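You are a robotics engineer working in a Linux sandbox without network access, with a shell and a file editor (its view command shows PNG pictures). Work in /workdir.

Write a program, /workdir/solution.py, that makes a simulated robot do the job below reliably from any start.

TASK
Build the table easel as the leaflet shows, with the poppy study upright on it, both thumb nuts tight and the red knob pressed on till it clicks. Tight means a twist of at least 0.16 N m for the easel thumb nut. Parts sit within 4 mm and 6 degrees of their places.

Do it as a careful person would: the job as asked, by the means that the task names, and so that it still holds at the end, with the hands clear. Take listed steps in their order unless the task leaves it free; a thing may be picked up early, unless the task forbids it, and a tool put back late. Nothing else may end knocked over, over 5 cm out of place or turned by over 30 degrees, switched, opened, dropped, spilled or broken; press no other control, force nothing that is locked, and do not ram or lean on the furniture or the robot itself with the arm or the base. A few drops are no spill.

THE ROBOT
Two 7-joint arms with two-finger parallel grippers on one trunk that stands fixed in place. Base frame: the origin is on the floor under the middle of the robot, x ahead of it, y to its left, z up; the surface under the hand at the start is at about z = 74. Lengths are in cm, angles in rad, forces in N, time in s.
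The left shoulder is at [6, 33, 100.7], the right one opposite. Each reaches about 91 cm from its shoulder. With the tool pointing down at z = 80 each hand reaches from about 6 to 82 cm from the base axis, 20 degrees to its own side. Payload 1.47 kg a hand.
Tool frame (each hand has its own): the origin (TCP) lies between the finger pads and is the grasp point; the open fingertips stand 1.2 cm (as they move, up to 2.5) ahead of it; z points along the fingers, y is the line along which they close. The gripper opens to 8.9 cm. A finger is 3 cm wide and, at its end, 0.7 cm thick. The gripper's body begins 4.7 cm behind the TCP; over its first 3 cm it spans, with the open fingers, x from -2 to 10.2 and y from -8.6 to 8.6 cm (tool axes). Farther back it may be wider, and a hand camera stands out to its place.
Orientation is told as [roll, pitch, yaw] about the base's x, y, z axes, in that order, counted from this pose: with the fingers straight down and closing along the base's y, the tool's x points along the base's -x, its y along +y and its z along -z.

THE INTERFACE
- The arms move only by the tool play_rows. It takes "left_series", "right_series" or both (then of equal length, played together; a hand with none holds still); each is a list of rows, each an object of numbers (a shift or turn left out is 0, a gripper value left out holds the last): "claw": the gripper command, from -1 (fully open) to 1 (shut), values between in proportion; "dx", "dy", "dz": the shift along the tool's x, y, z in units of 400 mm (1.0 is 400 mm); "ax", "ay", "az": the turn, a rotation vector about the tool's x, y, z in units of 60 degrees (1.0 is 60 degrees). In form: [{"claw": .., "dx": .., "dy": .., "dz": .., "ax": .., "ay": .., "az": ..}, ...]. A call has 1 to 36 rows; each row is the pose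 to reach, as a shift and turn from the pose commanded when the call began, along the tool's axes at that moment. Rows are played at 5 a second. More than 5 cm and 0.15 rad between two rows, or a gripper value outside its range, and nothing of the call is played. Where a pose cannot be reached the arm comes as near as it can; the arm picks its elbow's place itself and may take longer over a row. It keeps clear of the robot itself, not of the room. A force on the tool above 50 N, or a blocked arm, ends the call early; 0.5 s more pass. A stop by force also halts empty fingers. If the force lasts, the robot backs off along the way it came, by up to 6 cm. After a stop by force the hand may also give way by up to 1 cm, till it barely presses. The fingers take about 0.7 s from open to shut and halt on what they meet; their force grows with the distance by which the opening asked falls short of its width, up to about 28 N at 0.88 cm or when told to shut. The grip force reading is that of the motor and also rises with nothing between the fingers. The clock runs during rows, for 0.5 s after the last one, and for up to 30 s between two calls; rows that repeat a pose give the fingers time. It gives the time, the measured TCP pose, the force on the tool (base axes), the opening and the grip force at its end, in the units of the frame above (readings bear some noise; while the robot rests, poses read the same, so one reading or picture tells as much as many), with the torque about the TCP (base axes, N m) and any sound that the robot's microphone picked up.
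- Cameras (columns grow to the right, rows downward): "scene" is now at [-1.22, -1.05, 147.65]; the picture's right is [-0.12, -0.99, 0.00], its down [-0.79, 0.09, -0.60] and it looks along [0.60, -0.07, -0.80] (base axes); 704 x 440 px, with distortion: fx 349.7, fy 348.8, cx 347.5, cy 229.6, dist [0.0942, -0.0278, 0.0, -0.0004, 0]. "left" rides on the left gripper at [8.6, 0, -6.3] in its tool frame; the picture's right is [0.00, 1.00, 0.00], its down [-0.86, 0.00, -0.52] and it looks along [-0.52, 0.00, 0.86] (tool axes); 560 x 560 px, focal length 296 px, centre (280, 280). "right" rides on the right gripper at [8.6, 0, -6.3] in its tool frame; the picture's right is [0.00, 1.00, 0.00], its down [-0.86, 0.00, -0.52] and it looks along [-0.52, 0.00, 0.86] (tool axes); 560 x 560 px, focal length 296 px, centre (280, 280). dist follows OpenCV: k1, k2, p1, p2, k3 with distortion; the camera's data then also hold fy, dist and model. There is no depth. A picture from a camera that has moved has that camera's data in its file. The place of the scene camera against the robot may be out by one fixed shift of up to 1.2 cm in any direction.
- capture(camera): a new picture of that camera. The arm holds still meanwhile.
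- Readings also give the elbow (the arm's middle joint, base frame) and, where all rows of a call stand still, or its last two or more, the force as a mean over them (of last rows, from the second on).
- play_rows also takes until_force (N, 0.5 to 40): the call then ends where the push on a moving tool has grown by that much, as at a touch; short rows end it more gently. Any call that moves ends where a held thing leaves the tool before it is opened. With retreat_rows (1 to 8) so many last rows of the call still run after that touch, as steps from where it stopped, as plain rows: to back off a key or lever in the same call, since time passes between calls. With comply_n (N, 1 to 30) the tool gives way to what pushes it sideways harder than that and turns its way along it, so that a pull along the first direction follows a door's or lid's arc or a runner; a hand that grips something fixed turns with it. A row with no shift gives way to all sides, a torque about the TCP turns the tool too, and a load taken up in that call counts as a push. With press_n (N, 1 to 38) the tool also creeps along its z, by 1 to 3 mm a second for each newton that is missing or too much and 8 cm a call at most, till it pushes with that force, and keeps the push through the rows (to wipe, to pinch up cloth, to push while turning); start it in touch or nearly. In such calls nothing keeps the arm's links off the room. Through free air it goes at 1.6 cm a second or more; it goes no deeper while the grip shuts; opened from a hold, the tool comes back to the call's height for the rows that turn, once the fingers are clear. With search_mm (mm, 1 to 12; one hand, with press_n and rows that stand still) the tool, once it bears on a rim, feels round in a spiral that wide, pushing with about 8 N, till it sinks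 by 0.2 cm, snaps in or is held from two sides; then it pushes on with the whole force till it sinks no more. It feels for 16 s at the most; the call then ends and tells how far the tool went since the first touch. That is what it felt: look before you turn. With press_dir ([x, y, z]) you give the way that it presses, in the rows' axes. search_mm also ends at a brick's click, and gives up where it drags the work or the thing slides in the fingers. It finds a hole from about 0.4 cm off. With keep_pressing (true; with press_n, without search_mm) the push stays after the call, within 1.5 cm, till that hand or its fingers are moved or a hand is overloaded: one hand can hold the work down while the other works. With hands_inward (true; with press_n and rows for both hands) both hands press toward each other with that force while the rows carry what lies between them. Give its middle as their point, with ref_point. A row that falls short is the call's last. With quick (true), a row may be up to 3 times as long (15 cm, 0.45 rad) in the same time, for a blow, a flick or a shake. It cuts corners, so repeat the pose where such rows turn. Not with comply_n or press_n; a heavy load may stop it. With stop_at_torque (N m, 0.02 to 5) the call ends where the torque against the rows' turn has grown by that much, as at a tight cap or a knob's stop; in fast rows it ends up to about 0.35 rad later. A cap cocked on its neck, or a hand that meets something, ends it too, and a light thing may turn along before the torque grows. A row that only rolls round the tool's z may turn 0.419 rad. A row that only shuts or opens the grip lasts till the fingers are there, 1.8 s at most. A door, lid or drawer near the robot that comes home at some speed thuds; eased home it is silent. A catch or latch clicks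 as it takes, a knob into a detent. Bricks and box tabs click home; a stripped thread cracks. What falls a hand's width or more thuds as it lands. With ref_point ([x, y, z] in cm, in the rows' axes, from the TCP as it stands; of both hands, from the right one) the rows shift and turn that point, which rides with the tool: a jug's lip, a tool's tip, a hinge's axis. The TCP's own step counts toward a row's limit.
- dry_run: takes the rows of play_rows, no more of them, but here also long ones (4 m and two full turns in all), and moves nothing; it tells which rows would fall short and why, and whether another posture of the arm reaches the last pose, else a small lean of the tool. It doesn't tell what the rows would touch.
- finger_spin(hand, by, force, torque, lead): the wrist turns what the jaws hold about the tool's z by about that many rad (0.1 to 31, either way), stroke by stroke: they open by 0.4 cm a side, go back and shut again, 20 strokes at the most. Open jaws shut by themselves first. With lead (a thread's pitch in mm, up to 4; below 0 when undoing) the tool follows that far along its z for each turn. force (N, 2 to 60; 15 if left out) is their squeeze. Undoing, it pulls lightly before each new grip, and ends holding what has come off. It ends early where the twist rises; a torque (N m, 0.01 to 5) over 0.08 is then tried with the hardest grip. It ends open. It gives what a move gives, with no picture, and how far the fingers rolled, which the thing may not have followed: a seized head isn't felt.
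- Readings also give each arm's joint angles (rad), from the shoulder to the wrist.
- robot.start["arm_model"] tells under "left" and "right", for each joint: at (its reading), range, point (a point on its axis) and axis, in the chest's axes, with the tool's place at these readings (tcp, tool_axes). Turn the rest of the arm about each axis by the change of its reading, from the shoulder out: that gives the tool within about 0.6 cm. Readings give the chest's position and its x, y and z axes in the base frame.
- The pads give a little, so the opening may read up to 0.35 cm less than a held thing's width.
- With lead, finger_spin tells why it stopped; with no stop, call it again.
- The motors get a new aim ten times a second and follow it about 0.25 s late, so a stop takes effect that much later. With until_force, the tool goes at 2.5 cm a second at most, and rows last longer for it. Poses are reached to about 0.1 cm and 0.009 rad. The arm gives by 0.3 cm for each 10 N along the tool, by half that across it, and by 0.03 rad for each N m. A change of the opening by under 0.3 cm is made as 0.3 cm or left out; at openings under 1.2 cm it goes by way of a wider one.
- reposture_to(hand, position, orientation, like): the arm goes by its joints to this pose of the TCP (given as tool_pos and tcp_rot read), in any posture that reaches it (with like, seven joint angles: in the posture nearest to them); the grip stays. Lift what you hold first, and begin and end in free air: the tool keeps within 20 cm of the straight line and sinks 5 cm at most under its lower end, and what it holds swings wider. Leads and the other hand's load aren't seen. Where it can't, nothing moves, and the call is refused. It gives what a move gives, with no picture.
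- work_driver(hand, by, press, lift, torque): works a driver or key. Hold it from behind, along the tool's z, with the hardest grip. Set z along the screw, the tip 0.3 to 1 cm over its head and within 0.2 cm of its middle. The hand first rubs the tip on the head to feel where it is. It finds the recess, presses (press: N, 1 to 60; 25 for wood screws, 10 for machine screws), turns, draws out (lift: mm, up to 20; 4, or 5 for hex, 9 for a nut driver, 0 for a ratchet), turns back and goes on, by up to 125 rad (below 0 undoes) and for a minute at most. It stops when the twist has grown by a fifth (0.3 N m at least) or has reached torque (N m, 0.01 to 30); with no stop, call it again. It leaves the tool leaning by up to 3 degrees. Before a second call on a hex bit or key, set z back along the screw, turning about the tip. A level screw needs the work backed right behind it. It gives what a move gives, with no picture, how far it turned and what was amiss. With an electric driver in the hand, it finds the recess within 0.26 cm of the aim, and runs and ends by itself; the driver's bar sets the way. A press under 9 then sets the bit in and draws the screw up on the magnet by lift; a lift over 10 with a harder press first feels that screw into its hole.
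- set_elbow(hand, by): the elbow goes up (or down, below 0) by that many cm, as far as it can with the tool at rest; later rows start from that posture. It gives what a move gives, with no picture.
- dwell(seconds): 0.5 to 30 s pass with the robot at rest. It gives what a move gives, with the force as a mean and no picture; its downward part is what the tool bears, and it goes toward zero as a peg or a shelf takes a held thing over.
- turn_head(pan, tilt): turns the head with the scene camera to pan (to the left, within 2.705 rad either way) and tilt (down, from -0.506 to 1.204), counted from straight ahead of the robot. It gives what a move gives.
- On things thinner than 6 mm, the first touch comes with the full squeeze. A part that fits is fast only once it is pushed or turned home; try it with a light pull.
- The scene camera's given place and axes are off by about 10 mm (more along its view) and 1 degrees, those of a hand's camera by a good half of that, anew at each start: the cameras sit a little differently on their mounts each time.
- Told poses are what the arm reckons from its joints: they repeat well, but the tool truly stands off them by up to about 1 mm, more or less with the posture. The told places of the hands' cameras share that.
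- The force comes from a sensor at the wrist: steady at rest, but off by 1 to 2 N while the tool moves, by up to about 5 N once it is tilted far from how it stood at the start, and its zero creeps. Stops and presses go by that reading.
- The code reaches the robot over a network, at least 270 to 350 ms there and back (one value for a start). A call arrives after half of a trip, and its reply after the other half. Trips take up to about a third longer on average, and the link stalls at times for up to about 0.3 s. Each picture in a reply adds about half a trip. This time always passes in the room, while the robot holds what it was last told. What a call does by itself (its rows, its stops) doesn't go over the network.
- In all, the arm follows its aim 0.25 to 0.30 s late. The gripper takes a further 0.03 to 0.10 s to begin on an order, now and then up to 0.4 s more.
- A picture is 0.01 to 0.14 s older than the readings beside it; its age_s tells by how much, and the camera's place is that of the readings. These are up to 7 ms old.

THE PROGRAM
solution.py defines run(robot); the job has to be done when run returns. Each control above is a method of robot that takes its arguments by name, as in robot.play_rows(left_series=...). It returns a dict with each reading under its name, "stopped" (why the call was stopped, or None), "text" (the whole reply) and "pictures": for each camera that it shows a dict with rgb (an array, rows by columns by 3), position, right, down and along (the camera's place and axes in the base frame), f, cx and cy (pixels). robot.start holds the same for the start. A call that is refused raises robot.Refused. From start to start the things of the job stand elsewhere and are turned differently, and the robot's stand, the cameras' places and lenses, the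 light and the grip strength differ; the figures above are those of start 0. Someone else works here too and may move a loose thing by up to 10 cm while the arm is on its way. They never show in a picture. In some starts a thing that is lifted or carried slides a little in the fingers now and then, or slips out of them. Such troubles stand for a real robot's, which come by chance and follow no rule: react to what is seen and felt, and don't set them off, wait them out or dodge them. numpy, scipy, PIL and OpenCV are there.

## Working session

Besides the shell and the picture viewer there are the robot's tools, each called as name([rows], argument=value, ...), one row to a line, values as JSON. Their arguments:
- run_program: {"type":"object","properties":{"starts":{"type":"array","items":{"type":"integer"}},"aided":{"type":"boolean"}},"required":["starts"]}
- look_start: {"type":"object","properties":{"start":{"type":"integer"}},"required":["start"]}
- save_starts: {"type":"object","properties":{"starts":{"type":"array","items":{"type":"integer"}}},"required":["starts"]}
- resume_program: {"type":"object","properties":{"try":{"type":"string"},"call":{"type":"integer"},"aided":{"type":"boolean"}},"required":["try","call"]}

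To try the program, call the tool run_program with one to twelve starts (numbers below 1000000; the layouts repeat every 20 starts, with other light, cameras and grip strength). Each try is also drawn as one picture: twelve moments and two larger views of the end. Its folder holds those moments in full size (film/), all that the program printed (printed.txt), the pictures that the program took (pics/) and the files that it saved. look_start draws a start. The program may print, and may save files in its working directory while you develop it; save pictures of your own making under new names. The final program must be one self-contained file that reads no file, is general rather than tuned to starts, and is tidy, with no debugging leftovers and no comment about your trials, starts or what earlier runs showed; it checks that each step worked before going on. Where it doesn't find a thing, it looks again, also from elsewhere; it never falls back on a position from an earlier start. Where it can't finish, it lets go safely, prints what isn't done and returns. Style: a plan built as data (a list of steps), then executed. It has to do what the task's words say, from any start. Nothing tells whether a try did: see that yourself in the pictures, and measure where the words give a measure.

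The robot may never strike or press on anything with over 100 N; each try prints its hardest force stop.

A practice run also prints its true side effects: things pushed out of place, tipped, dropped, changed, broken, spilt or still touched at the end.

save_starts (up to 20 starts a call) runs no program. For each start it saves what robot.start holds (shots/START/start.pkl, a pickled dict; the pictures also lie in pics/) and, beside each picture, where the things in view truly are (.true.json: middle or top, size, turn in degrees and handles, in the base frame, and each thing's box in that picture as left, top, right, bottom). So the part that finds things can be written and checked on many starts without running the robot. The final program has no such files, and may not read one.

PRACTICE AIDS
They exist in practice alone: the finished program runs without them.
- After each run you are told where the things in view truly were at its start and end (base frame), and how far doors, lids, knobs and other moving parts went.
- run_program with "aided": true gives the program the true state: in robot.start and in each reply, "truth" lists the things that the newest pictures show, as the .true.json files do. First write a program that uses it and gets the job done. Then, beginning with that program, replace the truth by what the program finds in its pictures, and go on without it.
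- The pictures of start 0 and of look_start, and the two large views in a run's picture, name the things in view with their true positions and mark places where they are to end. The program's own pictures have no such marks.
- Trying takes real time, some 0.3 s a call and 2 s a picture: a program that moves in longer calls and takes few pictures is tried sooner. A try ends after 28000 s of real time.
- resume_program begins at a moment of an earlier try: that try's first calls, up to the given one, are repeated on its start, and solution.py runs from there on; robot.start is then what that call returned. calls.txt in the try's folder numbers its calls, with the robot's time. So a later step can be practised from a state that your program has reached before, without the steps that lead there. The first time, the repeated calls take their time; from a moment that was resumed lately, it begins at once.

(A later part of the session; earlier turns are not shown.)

View /workdir/v/s1.png

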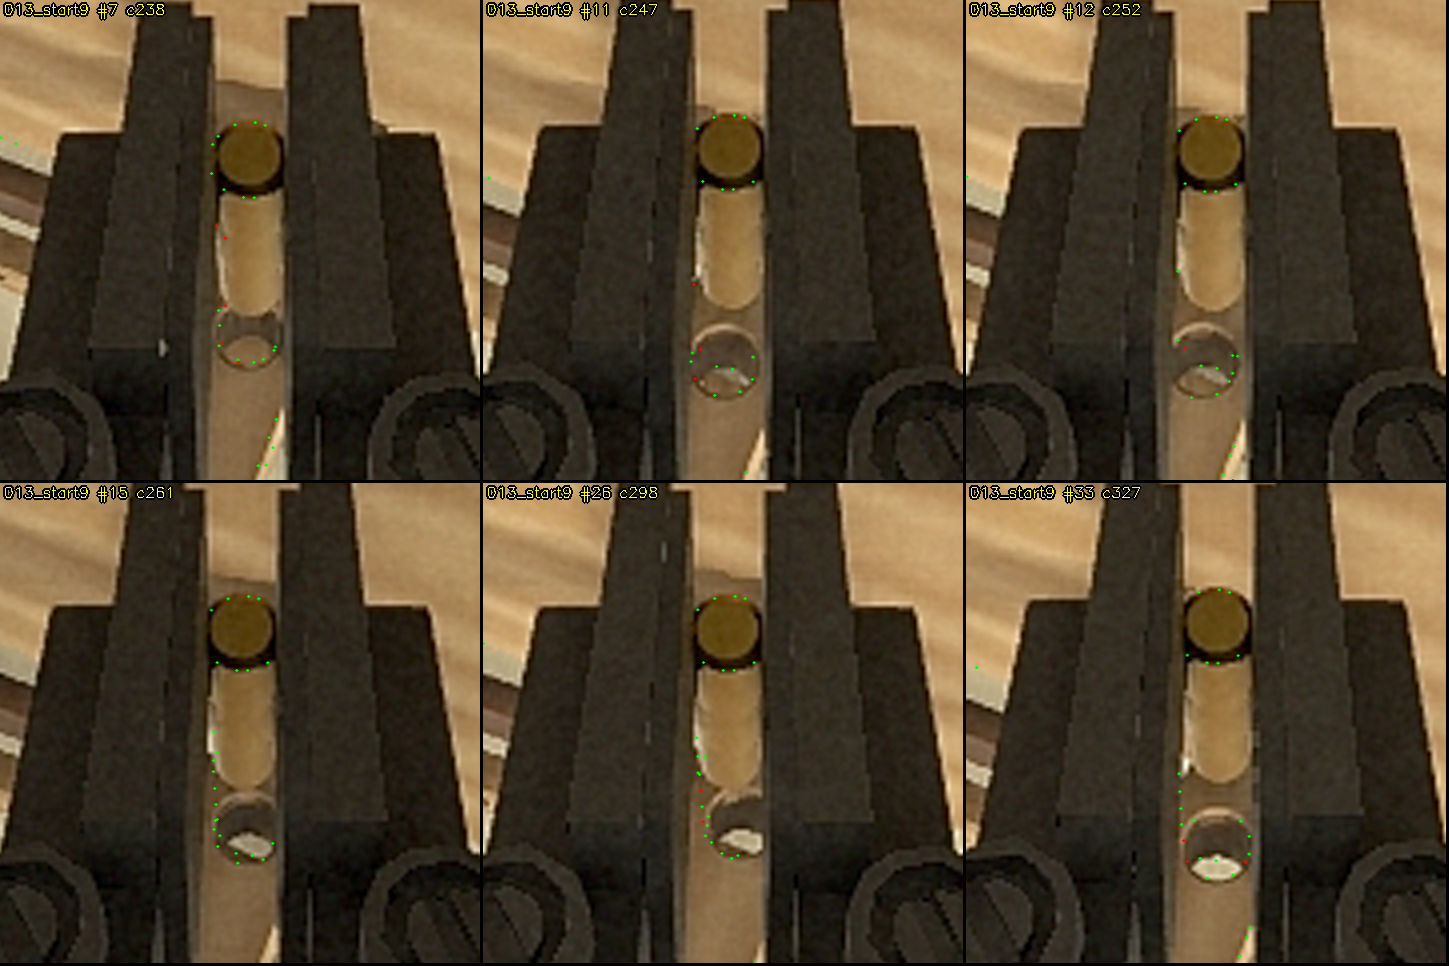

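View /workdir/v/s.png

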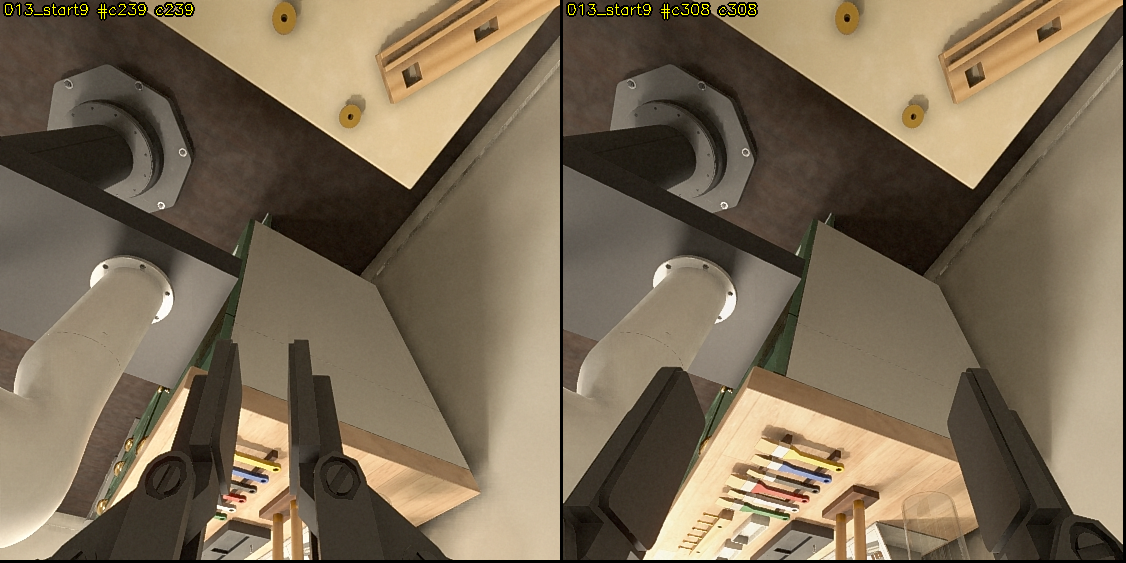

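```bash
cd /workdir && sed -n 1,22p runs/013_start9/dbg.txt | cut -c1-170; python3 sh.py 013_start9 1 2 4 5 -s 4 -b 130; cat lg.sh
```

```text
 213  373.8 ==== STEP left pin
 213  373.8 grasp pin right 0 0.990 [ 52.209 -16.371  77.632]
 214  375.6    left reposture_to None force [-0.6  0.   0.5] opening 8.880
 215  378.3    left reposture_to None force [-0.3  0.1  0.4] opening 8.880
 216  381.9    right reposture_to None force [ 0.3 -0.2  0.1] opening 8.880
 217  381.9 measured [[pin [39] 0.690]] #1
 217  381.9 off by [0.235 0.010]
 218  384.1    right play_rows None force [0.2 0.  0.1] opening 1.840
 219  387.0    right play_rows None force [ 0.1 -0.1  0.3] opening 1.840
 220  387.0 still there 30 0.767 #2
 221  388.9    right play_rows None force [ 0.2 -0.1  0.1] opening 1.520
 222  390.5    right play_rows None force [ 0.  -0.2  0.3] opening 1.790
 222  390.5 missed
 223  392.0    right play_rows None force [ 0.1 -0.5 -0.1] opening 1.790
 223  392.0 grasp pin left 0 0.680 [ 45.309 -16.062  77.628]
 224  394.7    right reposture_to None force [0.2 0.1 0. ] opening 1.790
 225  398.3    left reposture_to None force [-0.5  0.3  0.2] opening 8.880
 226  399.8    left reposture_to None force [-0.1  0.3 -0.2] opening 8.880
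 227  399.8 measured [[pin [40] 0.780]] #3
 227  399.8 off by [0.206 0.012]
 228  402.2    left play_rows None force [-0.4  0.3  0. ] opening 1.760
 229  405.2    left play_rows None force [-0.4  0.   0.1] opening 1.760
#!/bin/bash
# lg.sh run from-pattern [lines]: compact log
grep -v "^ *[0-9]* *[0-9.]*       " runs/$1/dbg.txt | sed -n "/$2/,\$p" | grep -v "^  File\|^    \S\|^     *[~^]\| None force" | sed 's/stopped in row \([0-9]*\) ([a-z]* hand): the force on the tool changed by as much as was asked;.* force \[/TOUCH \1 [/; s/  */ /g' | cut -c1-170 | head -${3:-80}
```

View /workdir/v/s.png

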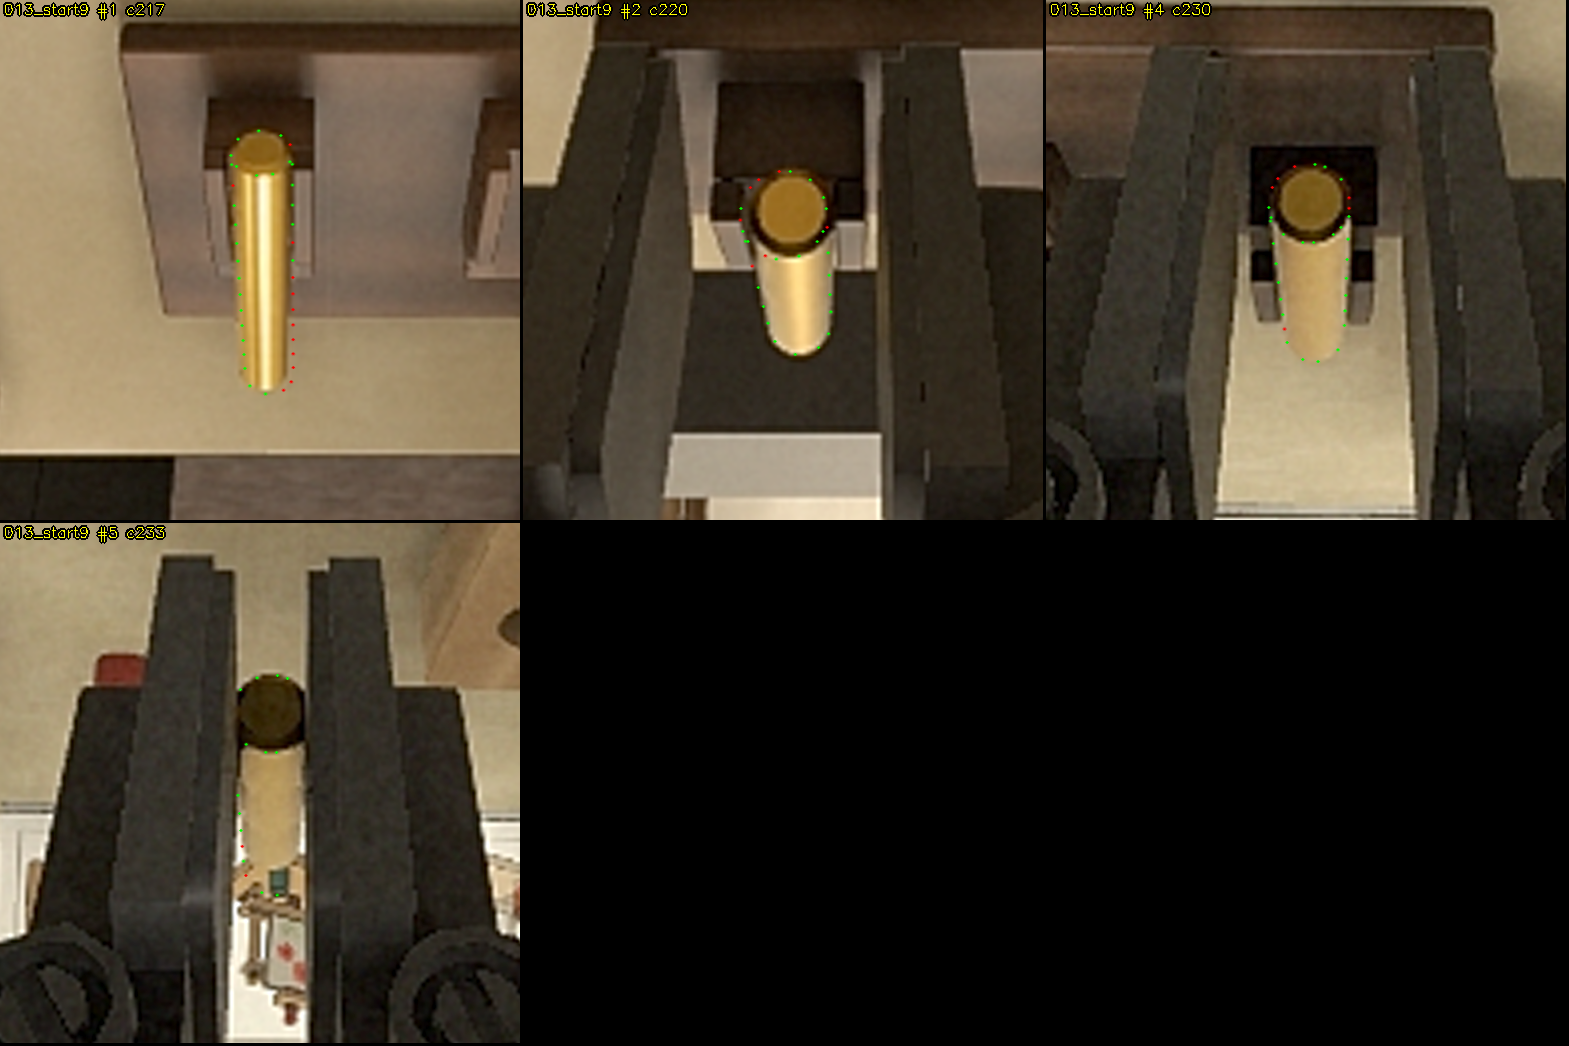

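```bash
cd /workdir && python3 - <<'E'
from ed import *
sub('h_motion.py',"""            hand = hand_boxes(grip.width + 2 * grip.play)
            tools = np.reshape(parts""","""            hand = hand_boxes(grip.width + 2 * grip.play) + hand_boxes(grip.width)[:4]
            tools = np.reshape(parts""")
sub('f_parts.py',"""def tray_shape():""","""def pin_shape():
    shape = Shape().rod(0.4, -2.52, 2.52, axis=Y)
    return shape.ring(2.6 * Y, Y, 0.32, hole=True).ring(-2.6 * Y, -Y, 0.32, hole=True)


def tray_shape():""")
sub('f_parts.py','Kind("pin", Shape().rod(0.4, -2.6, 2.6, axis=Y), "brass",','Kind("pin", pin_shape(), "brass",')
sub('g_scene.py',"""            self.guess.doubt((0.1 * wide, 0.07, 0.1 * wide), (0.015, 0.03 * wide, 0.015),
                             (1, 0, 1, 0, 1, 0))""","""            self.guess.doubt((0.1 * wide, 0.07, 0.08 * wide), (0.012, 0.012 * wide, 0.012), 0)""")
between('i_handle.py',"        for bounds in (wide, 3, 8):","        LOG(\"in hand\"","""        for bounds in (1, 3, 8):
            for guess, state in zip(guesses, before):
                guess.T, guess.home, guess.cov = state
            shares = self.scene.measure(views, things, bounds)
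            results.append((shares[0] - 0.05 * np.log(bounds), bounds, shares, [g.T for g in guesses]))
            if results[-1][0] > 0.68:
                break
        _, bounds, shares, poses = max(results, key=lambda result: result[0])
        for guess, T in zip(guesses, poses):
            guess.T = T
        LOG("bounds", bounds)
""")
sub('i_handle.py',"""        if others and shares[-1] < 0.55:""","""        if bounds > 1:
            arm.load.guess.settle((1, 0, 1, 0, 1, 0))
        if others and shares[-1] < 0.55:""")
sub('i_handle.py',"def check_load(self, arm, *others, wide=1.0):","def check_load(self, arm, *others):")
sub('j_build.py',", *self.hosts(gate), wide=0.5 if attempt else 1.0)",", *self.hosts(gate))")
sub('d_vision.py',"""        self.cov = np.diag(np.r_[np.ones(3) * cm, np.ones(3) * rad] ** 2)
""","""        self.cov = np.diag(np.r_[np.ones(3) * cm, np.ones(3) * rad] ** 2)

    def settle(self, loose):
        \"\"\"Takes it as having moved for good in the directions marked loose.\"\"\"
        self.nominal = self.nominal @ from_twist(to_twist(inv(self.nominal) @ self.T) * loose)
""")
E
grep -n "bounds" -A0 src/i_handle.py | head; python3 mk.py "cross rail" runs/012_start9/state_right_pin.pkl
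```

```text
147:        for bounds in (1, 3, 8):
--
150:            shares = self.scene.measure(views, things, bounds)
151:            results.append((shares[0] - 0.05 * np.log(bounds), bounds, shares, [g.T for g in guesses]))
--
154:        _, bounds, shares, poses = max(results, key=lambda result: result[0])
--
157:        LOG("bounds", bounds)
--
159:        if bounds > 1:
```

resume_program(try="runs/012_start9", call=213)

```text
start 9: the program ran to its end; ended at 700 s after 213 calls; force stops 0; side effects: none; picture: runs/014_start9/film.png
truly, at the start (base frame, cm): easel base middle [70.8, -2.4, 75.4], turned -15.0 degrees; easel upright middle [63.8, 30.9, 74.8], turned -91.0 degrees; easel brace middle [63.7, 10.5, 76.4], turned -94.0 degrees; shelf pin middle [48.8, -16.4, 76.0], turned -90.0 degrees; steel washer middle [48.8, -24.0, 75.6], turned -90.0 degrees; easel upright middle [63.3, 24.4, 74.8], turned -95.0 degrees; easel brace middle [72.3, 10.6, 76.4], turned -95.0 degrees; shelf pin middle [48.8, -20.2, 76.0], turned -90.0 degrees; steel washer middle [48.8, -27.8, 75.6], turned -90.0 degrees; easel ledge middle [53.8, 0.5, 75.1], turned -90.0 degrees; easel mast middle [62.8, 14.6, 74.5], turned -88.0 degrees; easel cross rail middle [47.1, 2.4, 74.6], turned -85.0 degrees; poppy study board middle [66.0, -31.9, 81.5], turned -66.0 degrees; top clamp middle [88.8, 19.6, 74.9], turned -10.0 degrees; small water pot middle [56.4, -44.6, 76.5], turned -166.0 degrees; brush beaker middle [56.0, -36.4, 77.1], turned 39.0 degrees
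truly, at the end (base frame, cm): easel base middle [54.4, -3.4, 75.4], turned -4.0 degrees; easel upright middle [62.0, -1.9, 84.6], turned 176.0 degrees; easel brace middle [62.2, 1.0, 77.2], turned -4.0 degrees; shelf pin middle [47.0, -1.1, 80.4], turned -4.0 degrees; steel washer middle [48.8, -23.7, 75.6], turned -90.0 degrees; easel upright middle [47.0, -1.0, 84.6], turned 176.0 degrees; easel brace middle [47.2, 1.9, 77.2], turned -3.0 degrees; shelf pin middle [62.0, -1.9, 80.4], turned -4.0 degrees; steel washer middle [48.8, -27.5, 75.6], turned -90.0 degrees; easel ledge middle [54.4, -2.5, 81.9], turned -4.0 degrees; easel mast middle [54.5, -1.5, 87.0], turned 176.0 degrees; easel cross rail middle [54.5, -1.4, 92.6], turned 177.0 degrees; poppy study board middle [66.0, -31.9, 81.5], turned -66.0 degrees; top clamp middle [88.8, 19.6, 74.9], turned -10.0 degrees; small water pot middle [56.4, -44.6, 76.5], turned -166.0 degrees; brush beaker middle [56.0, -36.4, 77.1], turned 39.0 degrees
done up to cross rail t 698.9 wall 1114
```

```bash
cd /workdir && ./lg.sh 014_start9 "STEP left pin" 300 | grep -v "bounds 1\|in hand\|still there\|off by" | cut -c1-150
```

```text
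 213 373.8 ==== STEP left pin
 213 373.8 grasp pin left 0 0.690 [ 45.36 -16.36 77.63]
 215 376.5 measured [[pin [47] 0.940]] #1
 221 385.2 measured [[pin [23] 0.910]] #3
 221 385.2 seating left 2.800
 222 388.6 viewpoints 87 4 [3.172 8.408 8.565]
 224 388.6 measured [[pin [21 0] 0.810] [upright [15 0] 0.930] [base [261 0] 0.990]] #4
 224 388.6 line up [[0.036 -2.404 0.108]] [ 0.006 -0.001 -0. ]
 227 391.7 measured [[pin [25 0] 0.840] [upright [26 0] 0.960] [base [291 0] 0.950]] #5
 227 391.7 line up [[0.014 0.068 0.113]] [ 0.001 -0.006 0.012]
 230 394.0 measured [[pin [23 0] 0.960] [upright [29 0] 0.970] [base [291 0] 0.970]] #6
 230 394.0 line up [[0.050 0.020 -0.068]] [0.006 0.003 0.016]
 231 398.4 left play_rows TOUCH 11 [-0.5 0. -0.1] opening 0.800
 231 398.4 pushed 0.770 of 1.030
 232 405.7 felt [ 0.22 2.32 -0.03] [-0.5 0. 0.4]
 233 407.2 pushed 0.670 of 0.730
 238 411.5 measured [[pin [25 0] 0.720] [base [322 0] 0.990]] #7
 238 411.5 seated left pin [ 0.009 -0.012 -0.026 0.002 -0. -0.001]
 238 411.5 STATE left pin
 238 411.5 ==== STEP ledge
 238 411.5 grasp ledge right 1 0.230 [ 58.457 -53.571 78.066]
 240 416.2 measured [[ledge [448] 0.980]] #8
 246 424.9 measured [[ledge [493] 0.940]] #10
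 246 424.9 seating right 0.280
 250 435.0 viewpoints 185 31 [1.906 2.181 2.185]
 253 438.2 measured [[ledge [495 422] 0.940] [upright [0 149] 0.900] [upright [0 121] 0.870] [base [124 227] 0.950]] #11
 253 438.2 line up [[-0.026 0.216 4.239] [-0.026 0.207 4.234]] [-0.005 -0. 0.001]
 256 441.4 measured [[ledge [489 419] 0.940] [upright [0 97] 0.890] [upright [16 89] 0.840] [base [144 227] 0.950]] #12
 256 441.4 line up [[0.066 0.176 0.000] [0.066 0.078 0.053]] [0.005 0.004 0.007]
 259 443.8 measured [[ledge [488 414] 0.930] [upright [0 100] 0.870] [upright [16 89] 0.790] [base [137 231] 0.940]] #13
 259 443.8 line up [[-0.009 0.006 -0.032] [-0.009 0.032 0.034]] [ 0.004 0.004 -0.002]
 260 448.2 right play_rows TOUCH 11 [ 0. 0. -0.9] opening 1.790
 260 448.2 pushed 0.800 of 1.050
 261 461.1 felt [-0.04 -0.04 -7.99] [ 0. 0. -1.]
 262 463.4 pushed 2.460 of 2.460
 263 466.2 right play_rows TOUCH 10 [ 0.1 -0.1 0.7] opening 1.790
 263 466.2 pushed 0.480 of 0.900
 263 466.2 left 0.021
 268 470.6 measured [[ledge [323 407] 0.950] [base [183 254] 0.960]] #14
 268 470.6 seated ledge [-0.047 -0.016 -0.074 0.028 -0.002 -0.012]
 268 470.6 STATE ledge
 268 470.6 ==== STEP mast
 268 470.6 grasp mast left 3 0.100 [64.764 14.718 76.946]
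 270 474.0 measured [[mast [151] 0.970]] #15
 276 482.9 measured [[mast [183] 0.970]] #17
 276 482.9 seating left 0.530
 279 490.9 viewpoints 102 31 [1.848 1.854 1.9 ]
 282 493.8 measured [[mast [185 103] 0.950] [ledge [44 603] 0.940] [base [18 266] 0.950]] #18
 282 493.8 line up [[-0.115 0.240 2.938]] [-0.033 -0.003 -0.034]
 285 496.8 measured [[mast [182 146] 0.970] [ledge [60 580] 0.930] [base [32 253] 0.950]] #19
 285 496.8 line up [[-0.056 -0.080 -0.065]] [-0.002 0.006 -0.002]
 288 499.1 measured [[mast [184 146] 0.960] [ledge [62 581] 0.930] [base [31 252] 0.940]] #20
 288 499.1 line up [[0.046 0.029 -0.030]] [-0.003 -0.004 -0.009]
 289 503.1 left play_rows TOUCH 9 [-0.4 0.2 0.1] opening 2.000
 289 503.1 pushed 0.540 of 1.020
 290 510.4 left play_rows stopped in row 1 (left hand): it sank and bears again, or is held from two sides; the commanded pose is now the measured one
 290 510.4 felt [ 0. 0.17 -7.25] [0.4 0. 0.9]
 290 510.4 viewpoints 35 22 [4.728 5.187 5.299]
 292 510.4 measured [[mast [161 112] 0.930] [base [81 254] 0.920]] #21
 292 510.4 line up [[-0.113 0.083 -2.389]] [ 0.023 0. -0.033]
 295 513.1 measured [[mast [170 129] 0.910] [base [59 253] 1.000]] #22
 295 513.1 line up [[0.052 -0.011 0.025]] [ 0.005 -0.001 -0.006]
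 296 516.7 left play_rows TOUCH 7 [-0.1 0.3 1.2] opening 2.000
 296 516.7 pushed 0.400 of 1.080
 297 527.1 left play_rows stopped in row 1 (left hand): it sank and bears again, or is held from two sides; the commanded pose is now the measured one
 297 527.1 felt [-0.07 -0.02 -2.07] [0.3 0.2 1.2]
 298 528.8 left play_rows TOUCH 4 [0. 0. 1.2] opening 2.000
 298 528.8 pushed 0.000 of 0.410
 298 528.8 left 0.005
 303 533.0 measured [[mast [182 138] 0.930] [base [155 253] 0.970]] #23
 303 533.0 seated mast [-0.083 0.087 0.052 0.007 0. -0.047]
 303 533.0 STATE mast
 303 533.0 ==== STEP cross rail
 303 533.0 grasp rail right 3 0.110 [49.15 21. 76.738]
 307 542.0 measured [[rail [185] 1.000]] #24
 313 551.5 measured [[rail [191] 0.950]] #26
 313 551.5 seating right 0.130
 315 556.9 viewpoints 113 26 [3.301 3.441 3.464]
 318 559.9 measured [[rail [189 213] 0.910] [mast [2 134] 0.900] [base [173 109] 0.980]] #27
 318 559.9 line up [[0.087 0.190 2.614]] [-0.004 -0.003 0.04 ]
 321 562.8 measured [[rail [187 201] 0.970] [mast [0 113] 0.910] [base [193 112] 0.980]] #28
 321 562.8 line up [[-0.056 0.234 0.118]] [-0.001 -0.001 -0.003]
 324 565.1 measured [[rail [189 201] 0.960] [mast [0 112] 0.930] [base [192 112] 0.990]] #29
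 324 565.1 line up [[0.087 0.172 0.075]] [-0.004 0.001 -0.002]
 327 567.4 measured [[rail [189 199] 0.960] [mast [0 113] 0.930] [base [191 113] 0.980]] #30
 327 567.4 line up [[0.061 0.119 0.040]] [-0.011 0.002 0. ]
 330 569.8 measured [[rail [190 199] 0.940] [mast [0 113] 0.890] [base [189 113] 0.980]] #31
 330 569.8 line up [[0.054 0.117 0.028]] [-0.005 0.002 0.001]
 331 573.5 right play_rows TOUCH 8 [0. 0.2 0.7] opening 2.400
 331 573.5 pushed 0.410 of 1.080
 332 591.0 felt [ 0.2 0.08 -0.06] [-0.6 0.3 8.7]
 335 592.2 measured [[rail [188 200] 0.950] [mast [0 102] 0.880] [base [193 116] 0.970]] #32
 335 592.2 line up [[0.092 0.140 -0.382]] [ 0.002 -0.026 0.005]
 338 594.6 measured [[rail [188 195] 0.940] [mast [0 102] 0.890] [base [192 114] 0.980]] #33
 338 594.6 line up [[0.050 -0.029 -0.403]] [-0.013 0.002 -0.002]
 341 596.9 measured [[rail [189 196] 0.940] [mast [0 105] 0.890] [base [192 113] 0.990]] #34
 341 596.9 line up [[0.045 -0.016 -0.398]] [-0.014 0.001 0.001]
 344 599.2 measured [[rail [191 194] 0.930] [mast [0 102] 0.900] [base [193 114] 0.980]] #35
 344 599.2 line up [[0.052 -0.001 -0.398]] [-0.011 0.002 0.002]
 347 601.6 measured [[rail [188 195] 0.920] [mast [0 104] 0.900] [base [190 113] 0.980]] #36
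 347 601.6 line up [[0.037 -0.046 -0.399]] [-0.009 0.001 0.002]
 350 603.9 measured [[rail [189 194] 0.930] [mast [0 106] 0.910] [base [192 115] 0.980]] #37
 350 603.9 line up [[0.042 -0.055 -0.399]] [-0.006 0.002 0.002]
 353 606.3 measured [[rail [188 195] 0.930] [mast [0 108] 0.900] [base [187 115] 0.980]] #38
 353 606.3 line up [[0.030 -0.073 -0.388]] [-0.009 0.002 0.002]
 354 608.6 TROUBLE the rail cannot be lined up
 356 611.5 seating right 0.100
 357 612.7 viewpoints 122 21 [2.684 3.184 3.251]
 359 612.7 measured [[rail [187 211] 0.950] [mast [0 133] 0.880] [base [174 116] 0.970]] #39
 359 612.7 line up [[-0.098 0.821 2.642]] [-0.028 -0.001 0.037]
 362 615.9 measured [[rail [184 200] 0.950] [mast [0 112] 0.910] [base [188 113] 0.970]] #40
 362 615.9 line up [[0.022 0.151 0.030]] [-0.003 -0.001 0.003]
 365 618.3 measured [[rail [188 197] 0.950] [mast [0 112] 0.900] [base [188 113] 0.980]] #41
 365 618.3 line up [[0.030 0.077 -0.013]] [-0.008 -0. 0.005]
 366 622.0 right play_rows TOUCH 8 [-0.1 0.1 0.8] opening 2.400
 366 622.0 pushed 0.400 of 1.040
 367 639.5 felt [ 0.26 0.18 -0.04] [-0.9 0.2 8. ]
 370 640.6 measured [[rail [192 196] 0.960] [mast [0 104] 0.930] [base [197 113] 0.980]] #42
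 370 640.6 line up [[0.060 0.060 -0.401]] [ 0.002 -0.016 0.005]
 373 643.0 measured [[rail [187 198] 0.930] [mast [0 102] 0.920] [base [191 112] 0.980]] #43
 373 643.0 line up [[0.021 -0.071 -0.393]] [-0.008 0.008 -0.006]
 376 645.3 measured [[rail [186 196] 0.940] [mast [0 106] 0.940] [base [190 113] 0.980]] #44
 376 645.3 line up [[0.049 -0.047 -0.409]] [-0.006 0.002 0.003]
 379 647.7 measured [[rail [188 194] 0.930] [mast [0 105] 0.920] [base [193 113] 0.980]] #45
 379 647.7 line up [[0.050 -0.052 -0.403]] [-0.01 0.005 0.002]
 382 650.0 measured [[rail [189 193] 0.930] [mast [0 103] 0.900] [base [188 115] 0.990]] #46
 382 650.0 line up [[0.050 -0.025 -0.399]] [-0.008 0.008 0.003]
 385 652.4 measured [[rail [189 195] 0.930] [mast [0 106] 0.910] [base [189 114] 0.990]] #47
 385 652.4 line up [[0.045 -0.037 -0.396]] [-0.006 0.002 0.003]
 388 654.8 measured [[rail [189 194] 0.940] [mast [0 106] 0.900] [base [190 115] 0.980]] #48
 388 654.8 line up [[0.052 -0.038 -0.395]] [-0.007 0.003 0.004]
 389 657.1 TROUBLE the rail cannot be lined up
 391 660.1 seating right 0.110
 392 661.5 viewpoints 115 14 [2.699 3.125 3.401]
 394 661.5 measured [[rail [187 211] 0.960] [mast [0 133] 0.810] [base [173 115] 0.980]] #49
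 394 661.5 line up [[-0.128 0.780 2.687]] [-0.026 -0.004 0.037]
 397 664.6 measured [[rail [189 197] 0.940] [mast [0 112] 0.850] [base [192 115] 0.980]] #50
 397 664.6 line up [[0.003 0.078 -0.013]] [ 0.004 0.003 -0.001]
 400 667.0 measured [[rail [190 198] 0.950] [mast [0 113] 0.870] [base [191 115] 0.980]] #51
 400 667.0 line up [[0.065 0.143 0.027]] [-0.004 0.006 0.001]
 403 669.3 measured [[rail [191 197] 0.950] [mast [0 115] 0.880] [base [189 115] 0.980]] #52
 403 669.3 line up [[-0.044 -0.154 0.116]] [-0.001 -0.007 -0.001]
 406 672.5 measured [[rail [188 197] 0.940] [mast [0 113] 0.890] [base [190 112] 0.980]] #53
 406 672.5 line up [[-0.025 0.023 -0.047]] [-0.001 0.004 -0.004]
 407 676.9 pushed 0.940 of 1.000
 407 676.9 viewpoints 250 31 [1.719 2.061 2.253]
 409 676.9 measured [[rail [192 188] 0.930] [upright [0 63] 0.950] [upright [46 85] 0.740] [base [196 115] 0.980]] #54
 409 676.9 line up [[-0.069 -0.697 2.775] [-0.065 -0.380 2.786]] [ 0.027 0. -0.021]
 412 680.3 measured [[rail [172 148] 0.940] [upright [0 56] 0.950] [upright [38 79] 0.970] [base [210 116] 0.990]] #55
 412 680.3 line up [[-0.049 -0.226 -0.004] [-0.047 0.037 0.070]] [ 0.008 0.005 -0.018]
 415 682.7 measured [[rail [168 146] 0.940] [upright [0 54] 0.930] [upright [39 78] 0.900] [base [216 115] 0.970]] #56
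 415 682.7 line up [[0.010 -0.103 0.040] [0.011 -0.019 -0.001]] [-0.004 -0.003 -0.006]
 418 685.0 measured [[rail [165 146] 0.930] [upright [0 54] 0.930] [upright [39 79] 0.920] [base [216 113] 0.980]] #57
 418 685.0 line up [[0.017 0.003 0.024] [0.017 -0.040 0.022]] [-0.003 -0. 0.003]
 419 689.4 pushed 1.150 of 1.070
 420 691.1 pushed 1.130 of 1.220
 421 694.2 right play_rows TOUCH 10 [-0.2 -0.1 0.6] opening 2.400
 421 694.2 pushed 0.660 of 0.990
 421 694.2 left -0.067
 426 698.9 measured [[rail [198 151] 0.940] [base [115 201] 0.980]] #58
 426 698.9 seated cross rail [ 0.008 0.023 -0.049 0. 0.001 0.002]
 426 698.9 STATE cross rail
```

View /workdir/runs/014_start9/film.png

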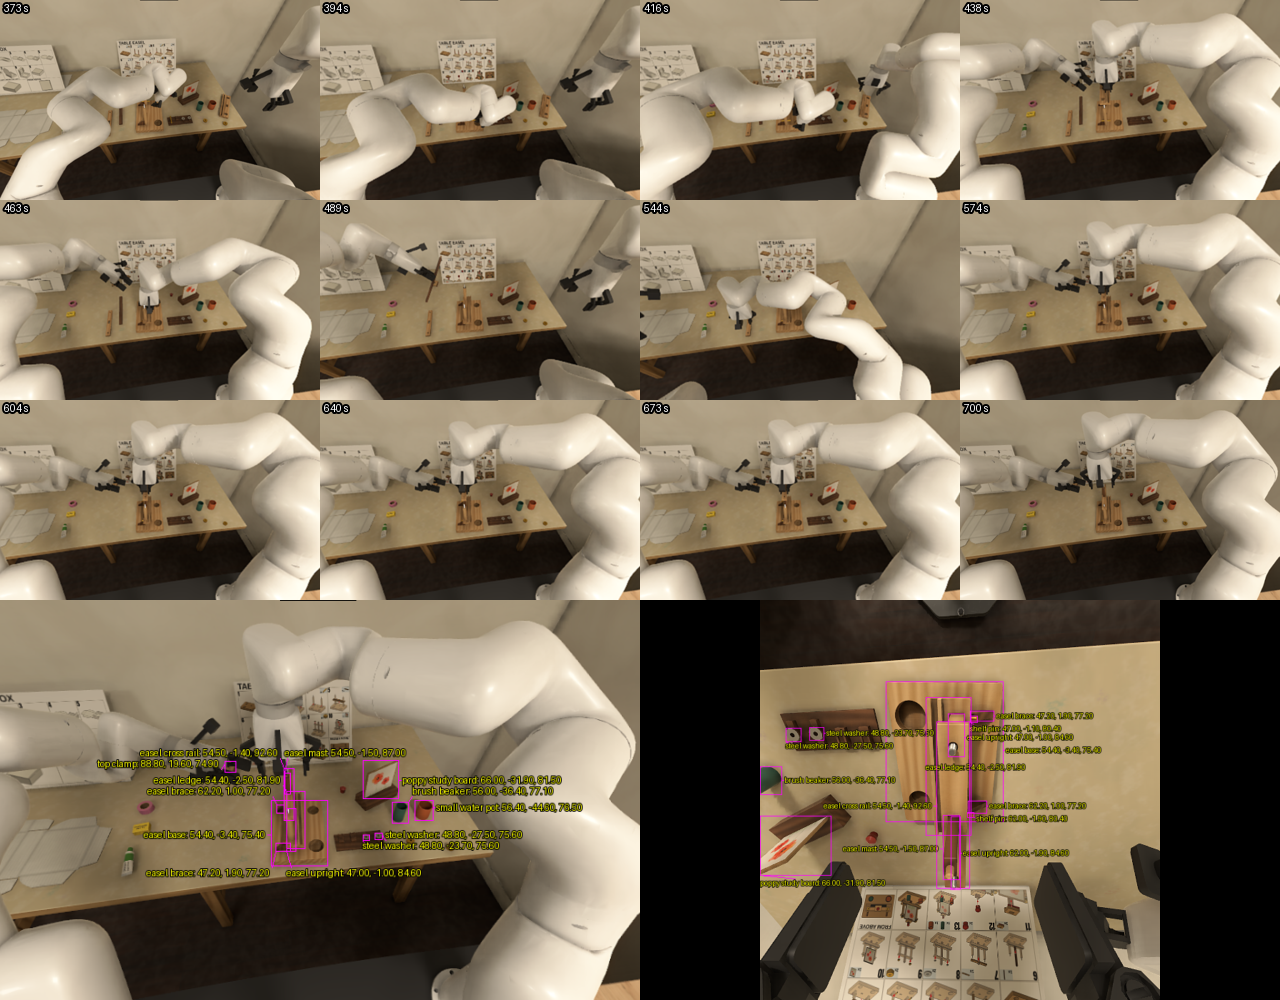

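```bash
cd /workdir && cat > k1.py <<'E'
from dev import *
exec(source('abc'))
L=log('runs/'+sys.argv[1]); side=sys.argv[2]; a,b=int(sys.argv[3]),int(sys.argv[4])
def tool(o): return pose(o[side+'_tool_pos'],Rotation.from_euler('xyz',o[side+'_tcp_rot']).as_matrix()@DOWN)
cmd=None; last=None
for n,name,k,o in L:
    if not isinstance(o,dict) or side+'_tool_pos' not in o or name=='capture': continue
    T=tool(o)
    if name=='reposture_to' and k['hand']==side: cmd=pose(k['position'],Rotation.from_euler('xyz',k['orientation']).as_matrix()@DOWN); d=None
    elif name=='play_rows' and side+'_series' in k and cmd is not None:
        r=k[side+'_series'][-1]; tw=np.array([r.get(x,0) for x in ('dx','dy','dz','ax','ay','az')])*np.repeat([40,PI/3],3)
        new=cmd@from_twist(tw); d=new[:3,3]-cmd[:3,3]; cmd=new
        if o['stopped'] : cmd=T
    else: continue
    if a<=n<=b: print(n,name[:4],'cmd',None if d is None else d.round(2),'moved',None if last is None else (T[:3,3]-last[:3,3]).round(2),'err',(T[:3,3]-cmd[:3,3]).round(2),to_twist(inv(cmd)@T)[3:].round(3),'S' if o['stopped'] else '', 'P' if 'press_n' in k else '')
    last=T
E
python3 k1.py 014_start9 right 311 421; python3 - <<'E'
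from dev import *
L={e[0]:e for e in log('runs/014_start9')}
print(L[332][3]['text'][:900]); print(L[261][3]['text'][:500])
E
```

```text
311 play cmd [0. 0. 0.] moved [0.01 0.02 0.02] err [-0.05 -0.01 -0.02] [ 0.     0.001 -0.001]  
312 play cmd [0. 0. 8.] moved [ 0.   -0.04  7.94] err [-0.05 -0.05 -0.08] [ 0.002  0.002 -0.001]  
314 repo cmd None moved [  1.63 -21.91  24.33] err [ 0.01  0.06 -0.1 ] [ 0.003  0.001 -0.003]  
315 repo cmd None moved [ 0.02 -0.09 -4.85] err [-0.   -0.03  0.05] [ 0.003  0.001 -0.003]  
319 play cmd [-0.09 -0.05 -2.56] moved [-0.09  0.01 -2.53] err [-0.    0.04  0.07] [ 0.003 -0.003  0.   ]  
322 play cmd [ 0.03 -0.21 -0.04] moved [ 0.07 -0.26 -0.01] err [ 0.04 -0.01  0.11] [ 0.001 -0.001  0.003]  
325 play cmd [-0.07 -0.19  0.02] moved [-0.06 -0.17 -0.03] err [0.05 0.01 0.05] [0.004 0.001 0.002]  
328 play cmd [-0.03 -0.13  0.  ] moved [ 0.   -0.12 -0.04] err [0.08 0.02 0.01] [ 0.003  0.002 -0.   ]  
331 play cmd [ 0.01  0.03 -1.08] moved [ 0.02  0.05 -0.41] err [0. 0. 0.] [0. 0. 0.] S 
332 play cmd [0. 0. 0.] moved [ 0.2   0.08 -0.06] err [ 0.2   0.08 -0.06] [-0.009 -0.008 -0.   ]  P
333 play cmd [ 0.   -0.01  0.45] moved [ 0.04 -0.14  0.03] err [ 0.24 -0.05 -0.48] [-0.005 -0.003 -0.   ]  
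336 play cmd [ 0.01 -0.25  0.06] moved [-0.03 -0.26  0.05] err [ 0.2  -0.06 -0.49] [-0.004 -0.01   0.   ]  
339 play cmd [-0.05 -0.15 -0.03] moved [-0.01 -0.16  0.02] err [ 0.24 -0.06 -0.44] [-0.003 -0.004 -0.   ]  
342 play cmd [-0.   -0.17  0.02] moved [-0.01 -0.13 -0.01] err [ 0.23 -0.02 -0.47] [-0.002 -0.007 -0.001]  
345 play cmd [-0.02 -0.13 -0.01] moved [-0.05 -0.13 -0.02] err [ 0.2  -0.02 -0.48] [-0.005 -0.006 -0.002]  
348 play cmd [-0.03 -0.08 -0.01] moved [-0.03 -0.11  0.  ] err [ 0.2  -0.05 -0.46] [-0.004 -0.007 -0.003]  
351 play cmd [-0.04 -0.09 -0.  ] moved [-0.07 -0.08  0.02] err [ 0.17 -0.04 -0.44] [-0.003 -0.006 -0.003]  
354 play cmd [-0.06 -0.07  0.01] moved [ 0.03 -0.01  0.  ] err [ 0.26  0.03 -0.45] [ 0.    -0.006 -0.003]  
355 play cmd [0. 0. 0.] moved [0. 0. 0.] err [ 0.26  0.03 -0.45] [ 0.    -0.006 -0.003]  
356 play cmd [ 0.12 -0.12  2.62] moved [ 0.04 -0.28  2.28] err [ 0.18 -0.13 -0.79] [-0.005  0.001  0.001]  
357 repo cmd None moved [-0.17  1.73  0.68] err [0.01 0.01 0.05] [ 0.002  0.002 -0.001]  
360 play cmd [ 0.04 -0.68 -2.61] moved [ 0.03 -0.74 -2.64] err [ 0.   -0.04  0.02] [-0.    -0.003 -0.001]  
363 play cmd [-0.03 -0.19 -0.01] moved [-0.03 -0.15  0.04] err [ 0.   -0.01  0.07] [ 0.003  0.001 -0.003]  
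366 play cmd [ 0.01  0.04 -1.04] moved [ 0.06  0.04 -0.4 ] err [0. 0. 0.] [0. 0. 0.] S 
367 play cmd [0. 0. 0.] moved [ 0.26  0.18 -0.04] err [ 0.26  0.18 -0.04] [-0.01  -0.005  0.002]  P
368 play cmd [ 0.   -0.01  0.46] moved [-0.1  -0.16  0.02] err [ 0.16  0.03 -0.48] [-0.005  0.003  0.002]  
371 play cmd [-0.12 -0.19  0.02] moved [-0.07 -0.14  0.05] err [ 0.21  0.08 -0.45] [-0.007 -0.003  0.004]  
374 play cmd [-0.09 -0.07 -0.04] moved [-0.07 -0.07 -0.01] err [ 0.23  0.09 -0.42] [-0.005 -0.004 -0.002]  
377 play cmd [-0.08 -0.06  0.03] moved [-0.05 -0.03  0.01] err [ 0.26  0.12 -0.44] [-0.004 -0.003 -0.001]  
380 play cmd [-0.06 -0.04 -0.01] moved [-0.09 -0.07 -0.02] err [ 0.23  0.09 -0.45] [-0.004 -0.     0.   ]  
383 play cmd [-0.1  -0.09 -0.04] moved [-0.09 -0.11 -0.04] err [ 0.24  0.06 -0.46] [-0.005 -0.006 -0.001]  
386 play cmd [-0.07 -0.09 -0.02] moved [-0.08 -0.08 -0.01] err [ 0.23  0.08 -0.45] [-0.004 -0.003 -0.001]  
389 play cmd [-0.09 -0.08 -0.01] moved [-0.05 -0.02  0.  ] err [ 0.27  0.14 -0.43] [-0.003 -0.002 -0.002]  
390 play cmd [0. 0. 0.] moved [-0.02  0.01  0.01] err [ 0.25  0.15 -0.42] [-0.003 -0.002 -0.002]  
391 play cmd [ 0.02 -0.08  2.63] moved [-0.06 -0.24  2.31] err [ 0.17 -0.01 -0.74] [0.001 0.004 0.004]  
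392 repo cmd None moved [0.32 1.59 0.71] err [-0.01  0.03  0.05] [-0.001 -0.001  0.001]  
395 play cmd [ 0.06 -0.63 -2.64] moved [ 0.06 -0.68 -2.65] err [-0.01 -0.03  0.04] [-0.003  0.002  0.001]  
398 play cmd [-0.03 -0.1   0.04] moved [ 0.01 -0.11  0.12] err [ 0.03 -0.04  0.12] [-0.004  0.003  0.001]  
401 play cmd [-0.07 -0.18  0.07] moved [-0.05 -0.14  0.02] err [ 0.05 -0.    0.07] [ 0.003 -0.001 -0.001]  
404 play cmd [ 0.12  0.14 -0.01] moved [ 0.03  0.11 -0.14] err [-0.05 -0.03 -0.05] [0.001 0.001 0.002]  
407 play cmd [ 0.    0.03 -1.  ] moved [ 0.04  0.07 -0.94] err [-0.01  0.01  0.01] [0.001 0.001 0.002]  
410 play cmd [ 0.1   0.53 -2.78] moved [ 0.1   0.53 -2.74] err [-0.01  0.    0.05] [-0.001  0.003  0.004]  
413 play cmd [ 0.03  0.06 -0.01] moved [ 0.    0.06 -0.08] err [-0.04  0.01 -0.03] [ 0.003 -0.002 -0.001]  
416 play cmd [-0.04  0.04 -0.04] moved [ 0.02  0.   -0.01] err [ 0.02 -0.03 -0.  ] [ 0.004 -0.003 -0.003]  
419 play cmd [ 0.   -0.   -1.07] moved [-0.06  0.05 -1.15] err [-0.04  0.02 -0.08] [ 0.004 -0.003 -0.003]  
420 play cmd [ 0.   -0.   -1.22] moved [ 0.   -0.02 -1.13] err [-0.04  0.    0.02] [ 0.004 -0.002 -0.001]  
421 play cmd [ 0.   -0.   -0.99] moved [ 0.04  0.   -0.66] err [0. 0. 0.] [0. 0. 0.] S 
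time_s: 591.0
left_tool_pos: [57.47, 10.13, 98.84]
left_tcp_rot: [1.011, 1.136, 2.3]
left_contact_force: [0.1, -0.1, 0.7]
left_mean force: [0.0, 0.06, 0.64]
left_torque: [0.08, -0.03, -0.02]
left_opening: 8.83
left_gripper_force: 0.1
left_joint angles: [-0.115, 0.592, 0.131, 1.593, 1.136, 1.663, -1.854]
left_elbow: [26.6, 34.72, 122.09]
right_tool_pos: [50.96, -1.51, 101.1]
right_tcp_rot: [0.016, -0.017, -0.103]
right_contact_force: [-0.6, 0.3, 8.7]
right_mean force: [-0.42, 0.19, 7.64]
right_torque: [0.02, -0.23, 0.0]
right_opening: 2.4
right_gripper_force: 27.8
right_joint angles: [0.562, 0.229, 0.056, 1.637, -0.014, 1.255, -2.419]
right_elbow: [15.8, -26.51, 128.09]
right joints allow a turn about the tool's z of: [5.585, -0.698]
the right tool went since the first touch: [0.19, 0.04, -0.03]
chest position: [-0.01, -0.01, 100.71]
chest axes: [[1.0, 0.0, 0.0002], [0.0, 1.0, 0.0], [-0.0
time_s: 461.1
left_tool_pos: [59.41, 7.38, 97.1]
left_tcp_rot: [0.888, 0.138, 2.524]
left_contact_force: [-0.2, 0.0, 0.5]
left_mean force: [-0.13, 0.14, 0.38]
left_torque: [0.03, -0.06, 0.02]
left_opening: 8.83
left_gripper_force: 0.0
left_joint angles: [0.077, 0.641, 0.089, 1.316, 0.771, 1.576, -0.682]
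left_elbow: [27.6, 30.89, 121.1]
right_tool_pos: [52.23, -4.05, 87.83]
right_tcp_rot: [-0.007, 0.002, -0.078]
right_contact_force: [0.0, 0.0, -1.0]
right_mean force: [0.12, 0.11, -1.04]
right_tor
```

```bash
cd /workdir && cat zm.py | head -20; python3 sh.py 014_start9 28 -f -s 1.4
```

```text
"""zm.py run n view cx cy [half] ... zoomed overlay + raw"""
from dev import *
a=sys.argv[1:]; d='runs/'+a[0]; L={e[0]:e for e in log(d)}; S={}
f=open(d+'/show.pkl','rb')
while 1:
    try: n,o=pickle.load(f); S[n]=o
    except Exception: break
ims=[]
for spec in a[1:]:
    n,v,cx,cy,h=map(int,spec.split(',')); call,ss=S[n][v]; scale=200/h
    raw=cv2.resize(cv2.imread(L[call][3]['file']),None,fx=scale,fy=scale,interpolation=cv2.INTER_CUBIC); im=raw.copy()
    for px,miss,trust in ss:
        for p,m,t in zip(px,miss,trust): cv2.circle(im,tuple(np.round(((p+.5)*scale-.5)*16).astype(int)),24,(0,255,0) if abs(m)<1.2 and t>.3 else (0,0,255),-1,cv2.LINE_AA,4)
    s=np.s_[max(0,int((cy-h)*scale)):int((cy+h)*scale),max(0,int((cx-h)*scale)):int((cx+h)*scale)]; ims+=[raw[s],im[s]]
tile(ims,'v/s.png',1640)
```

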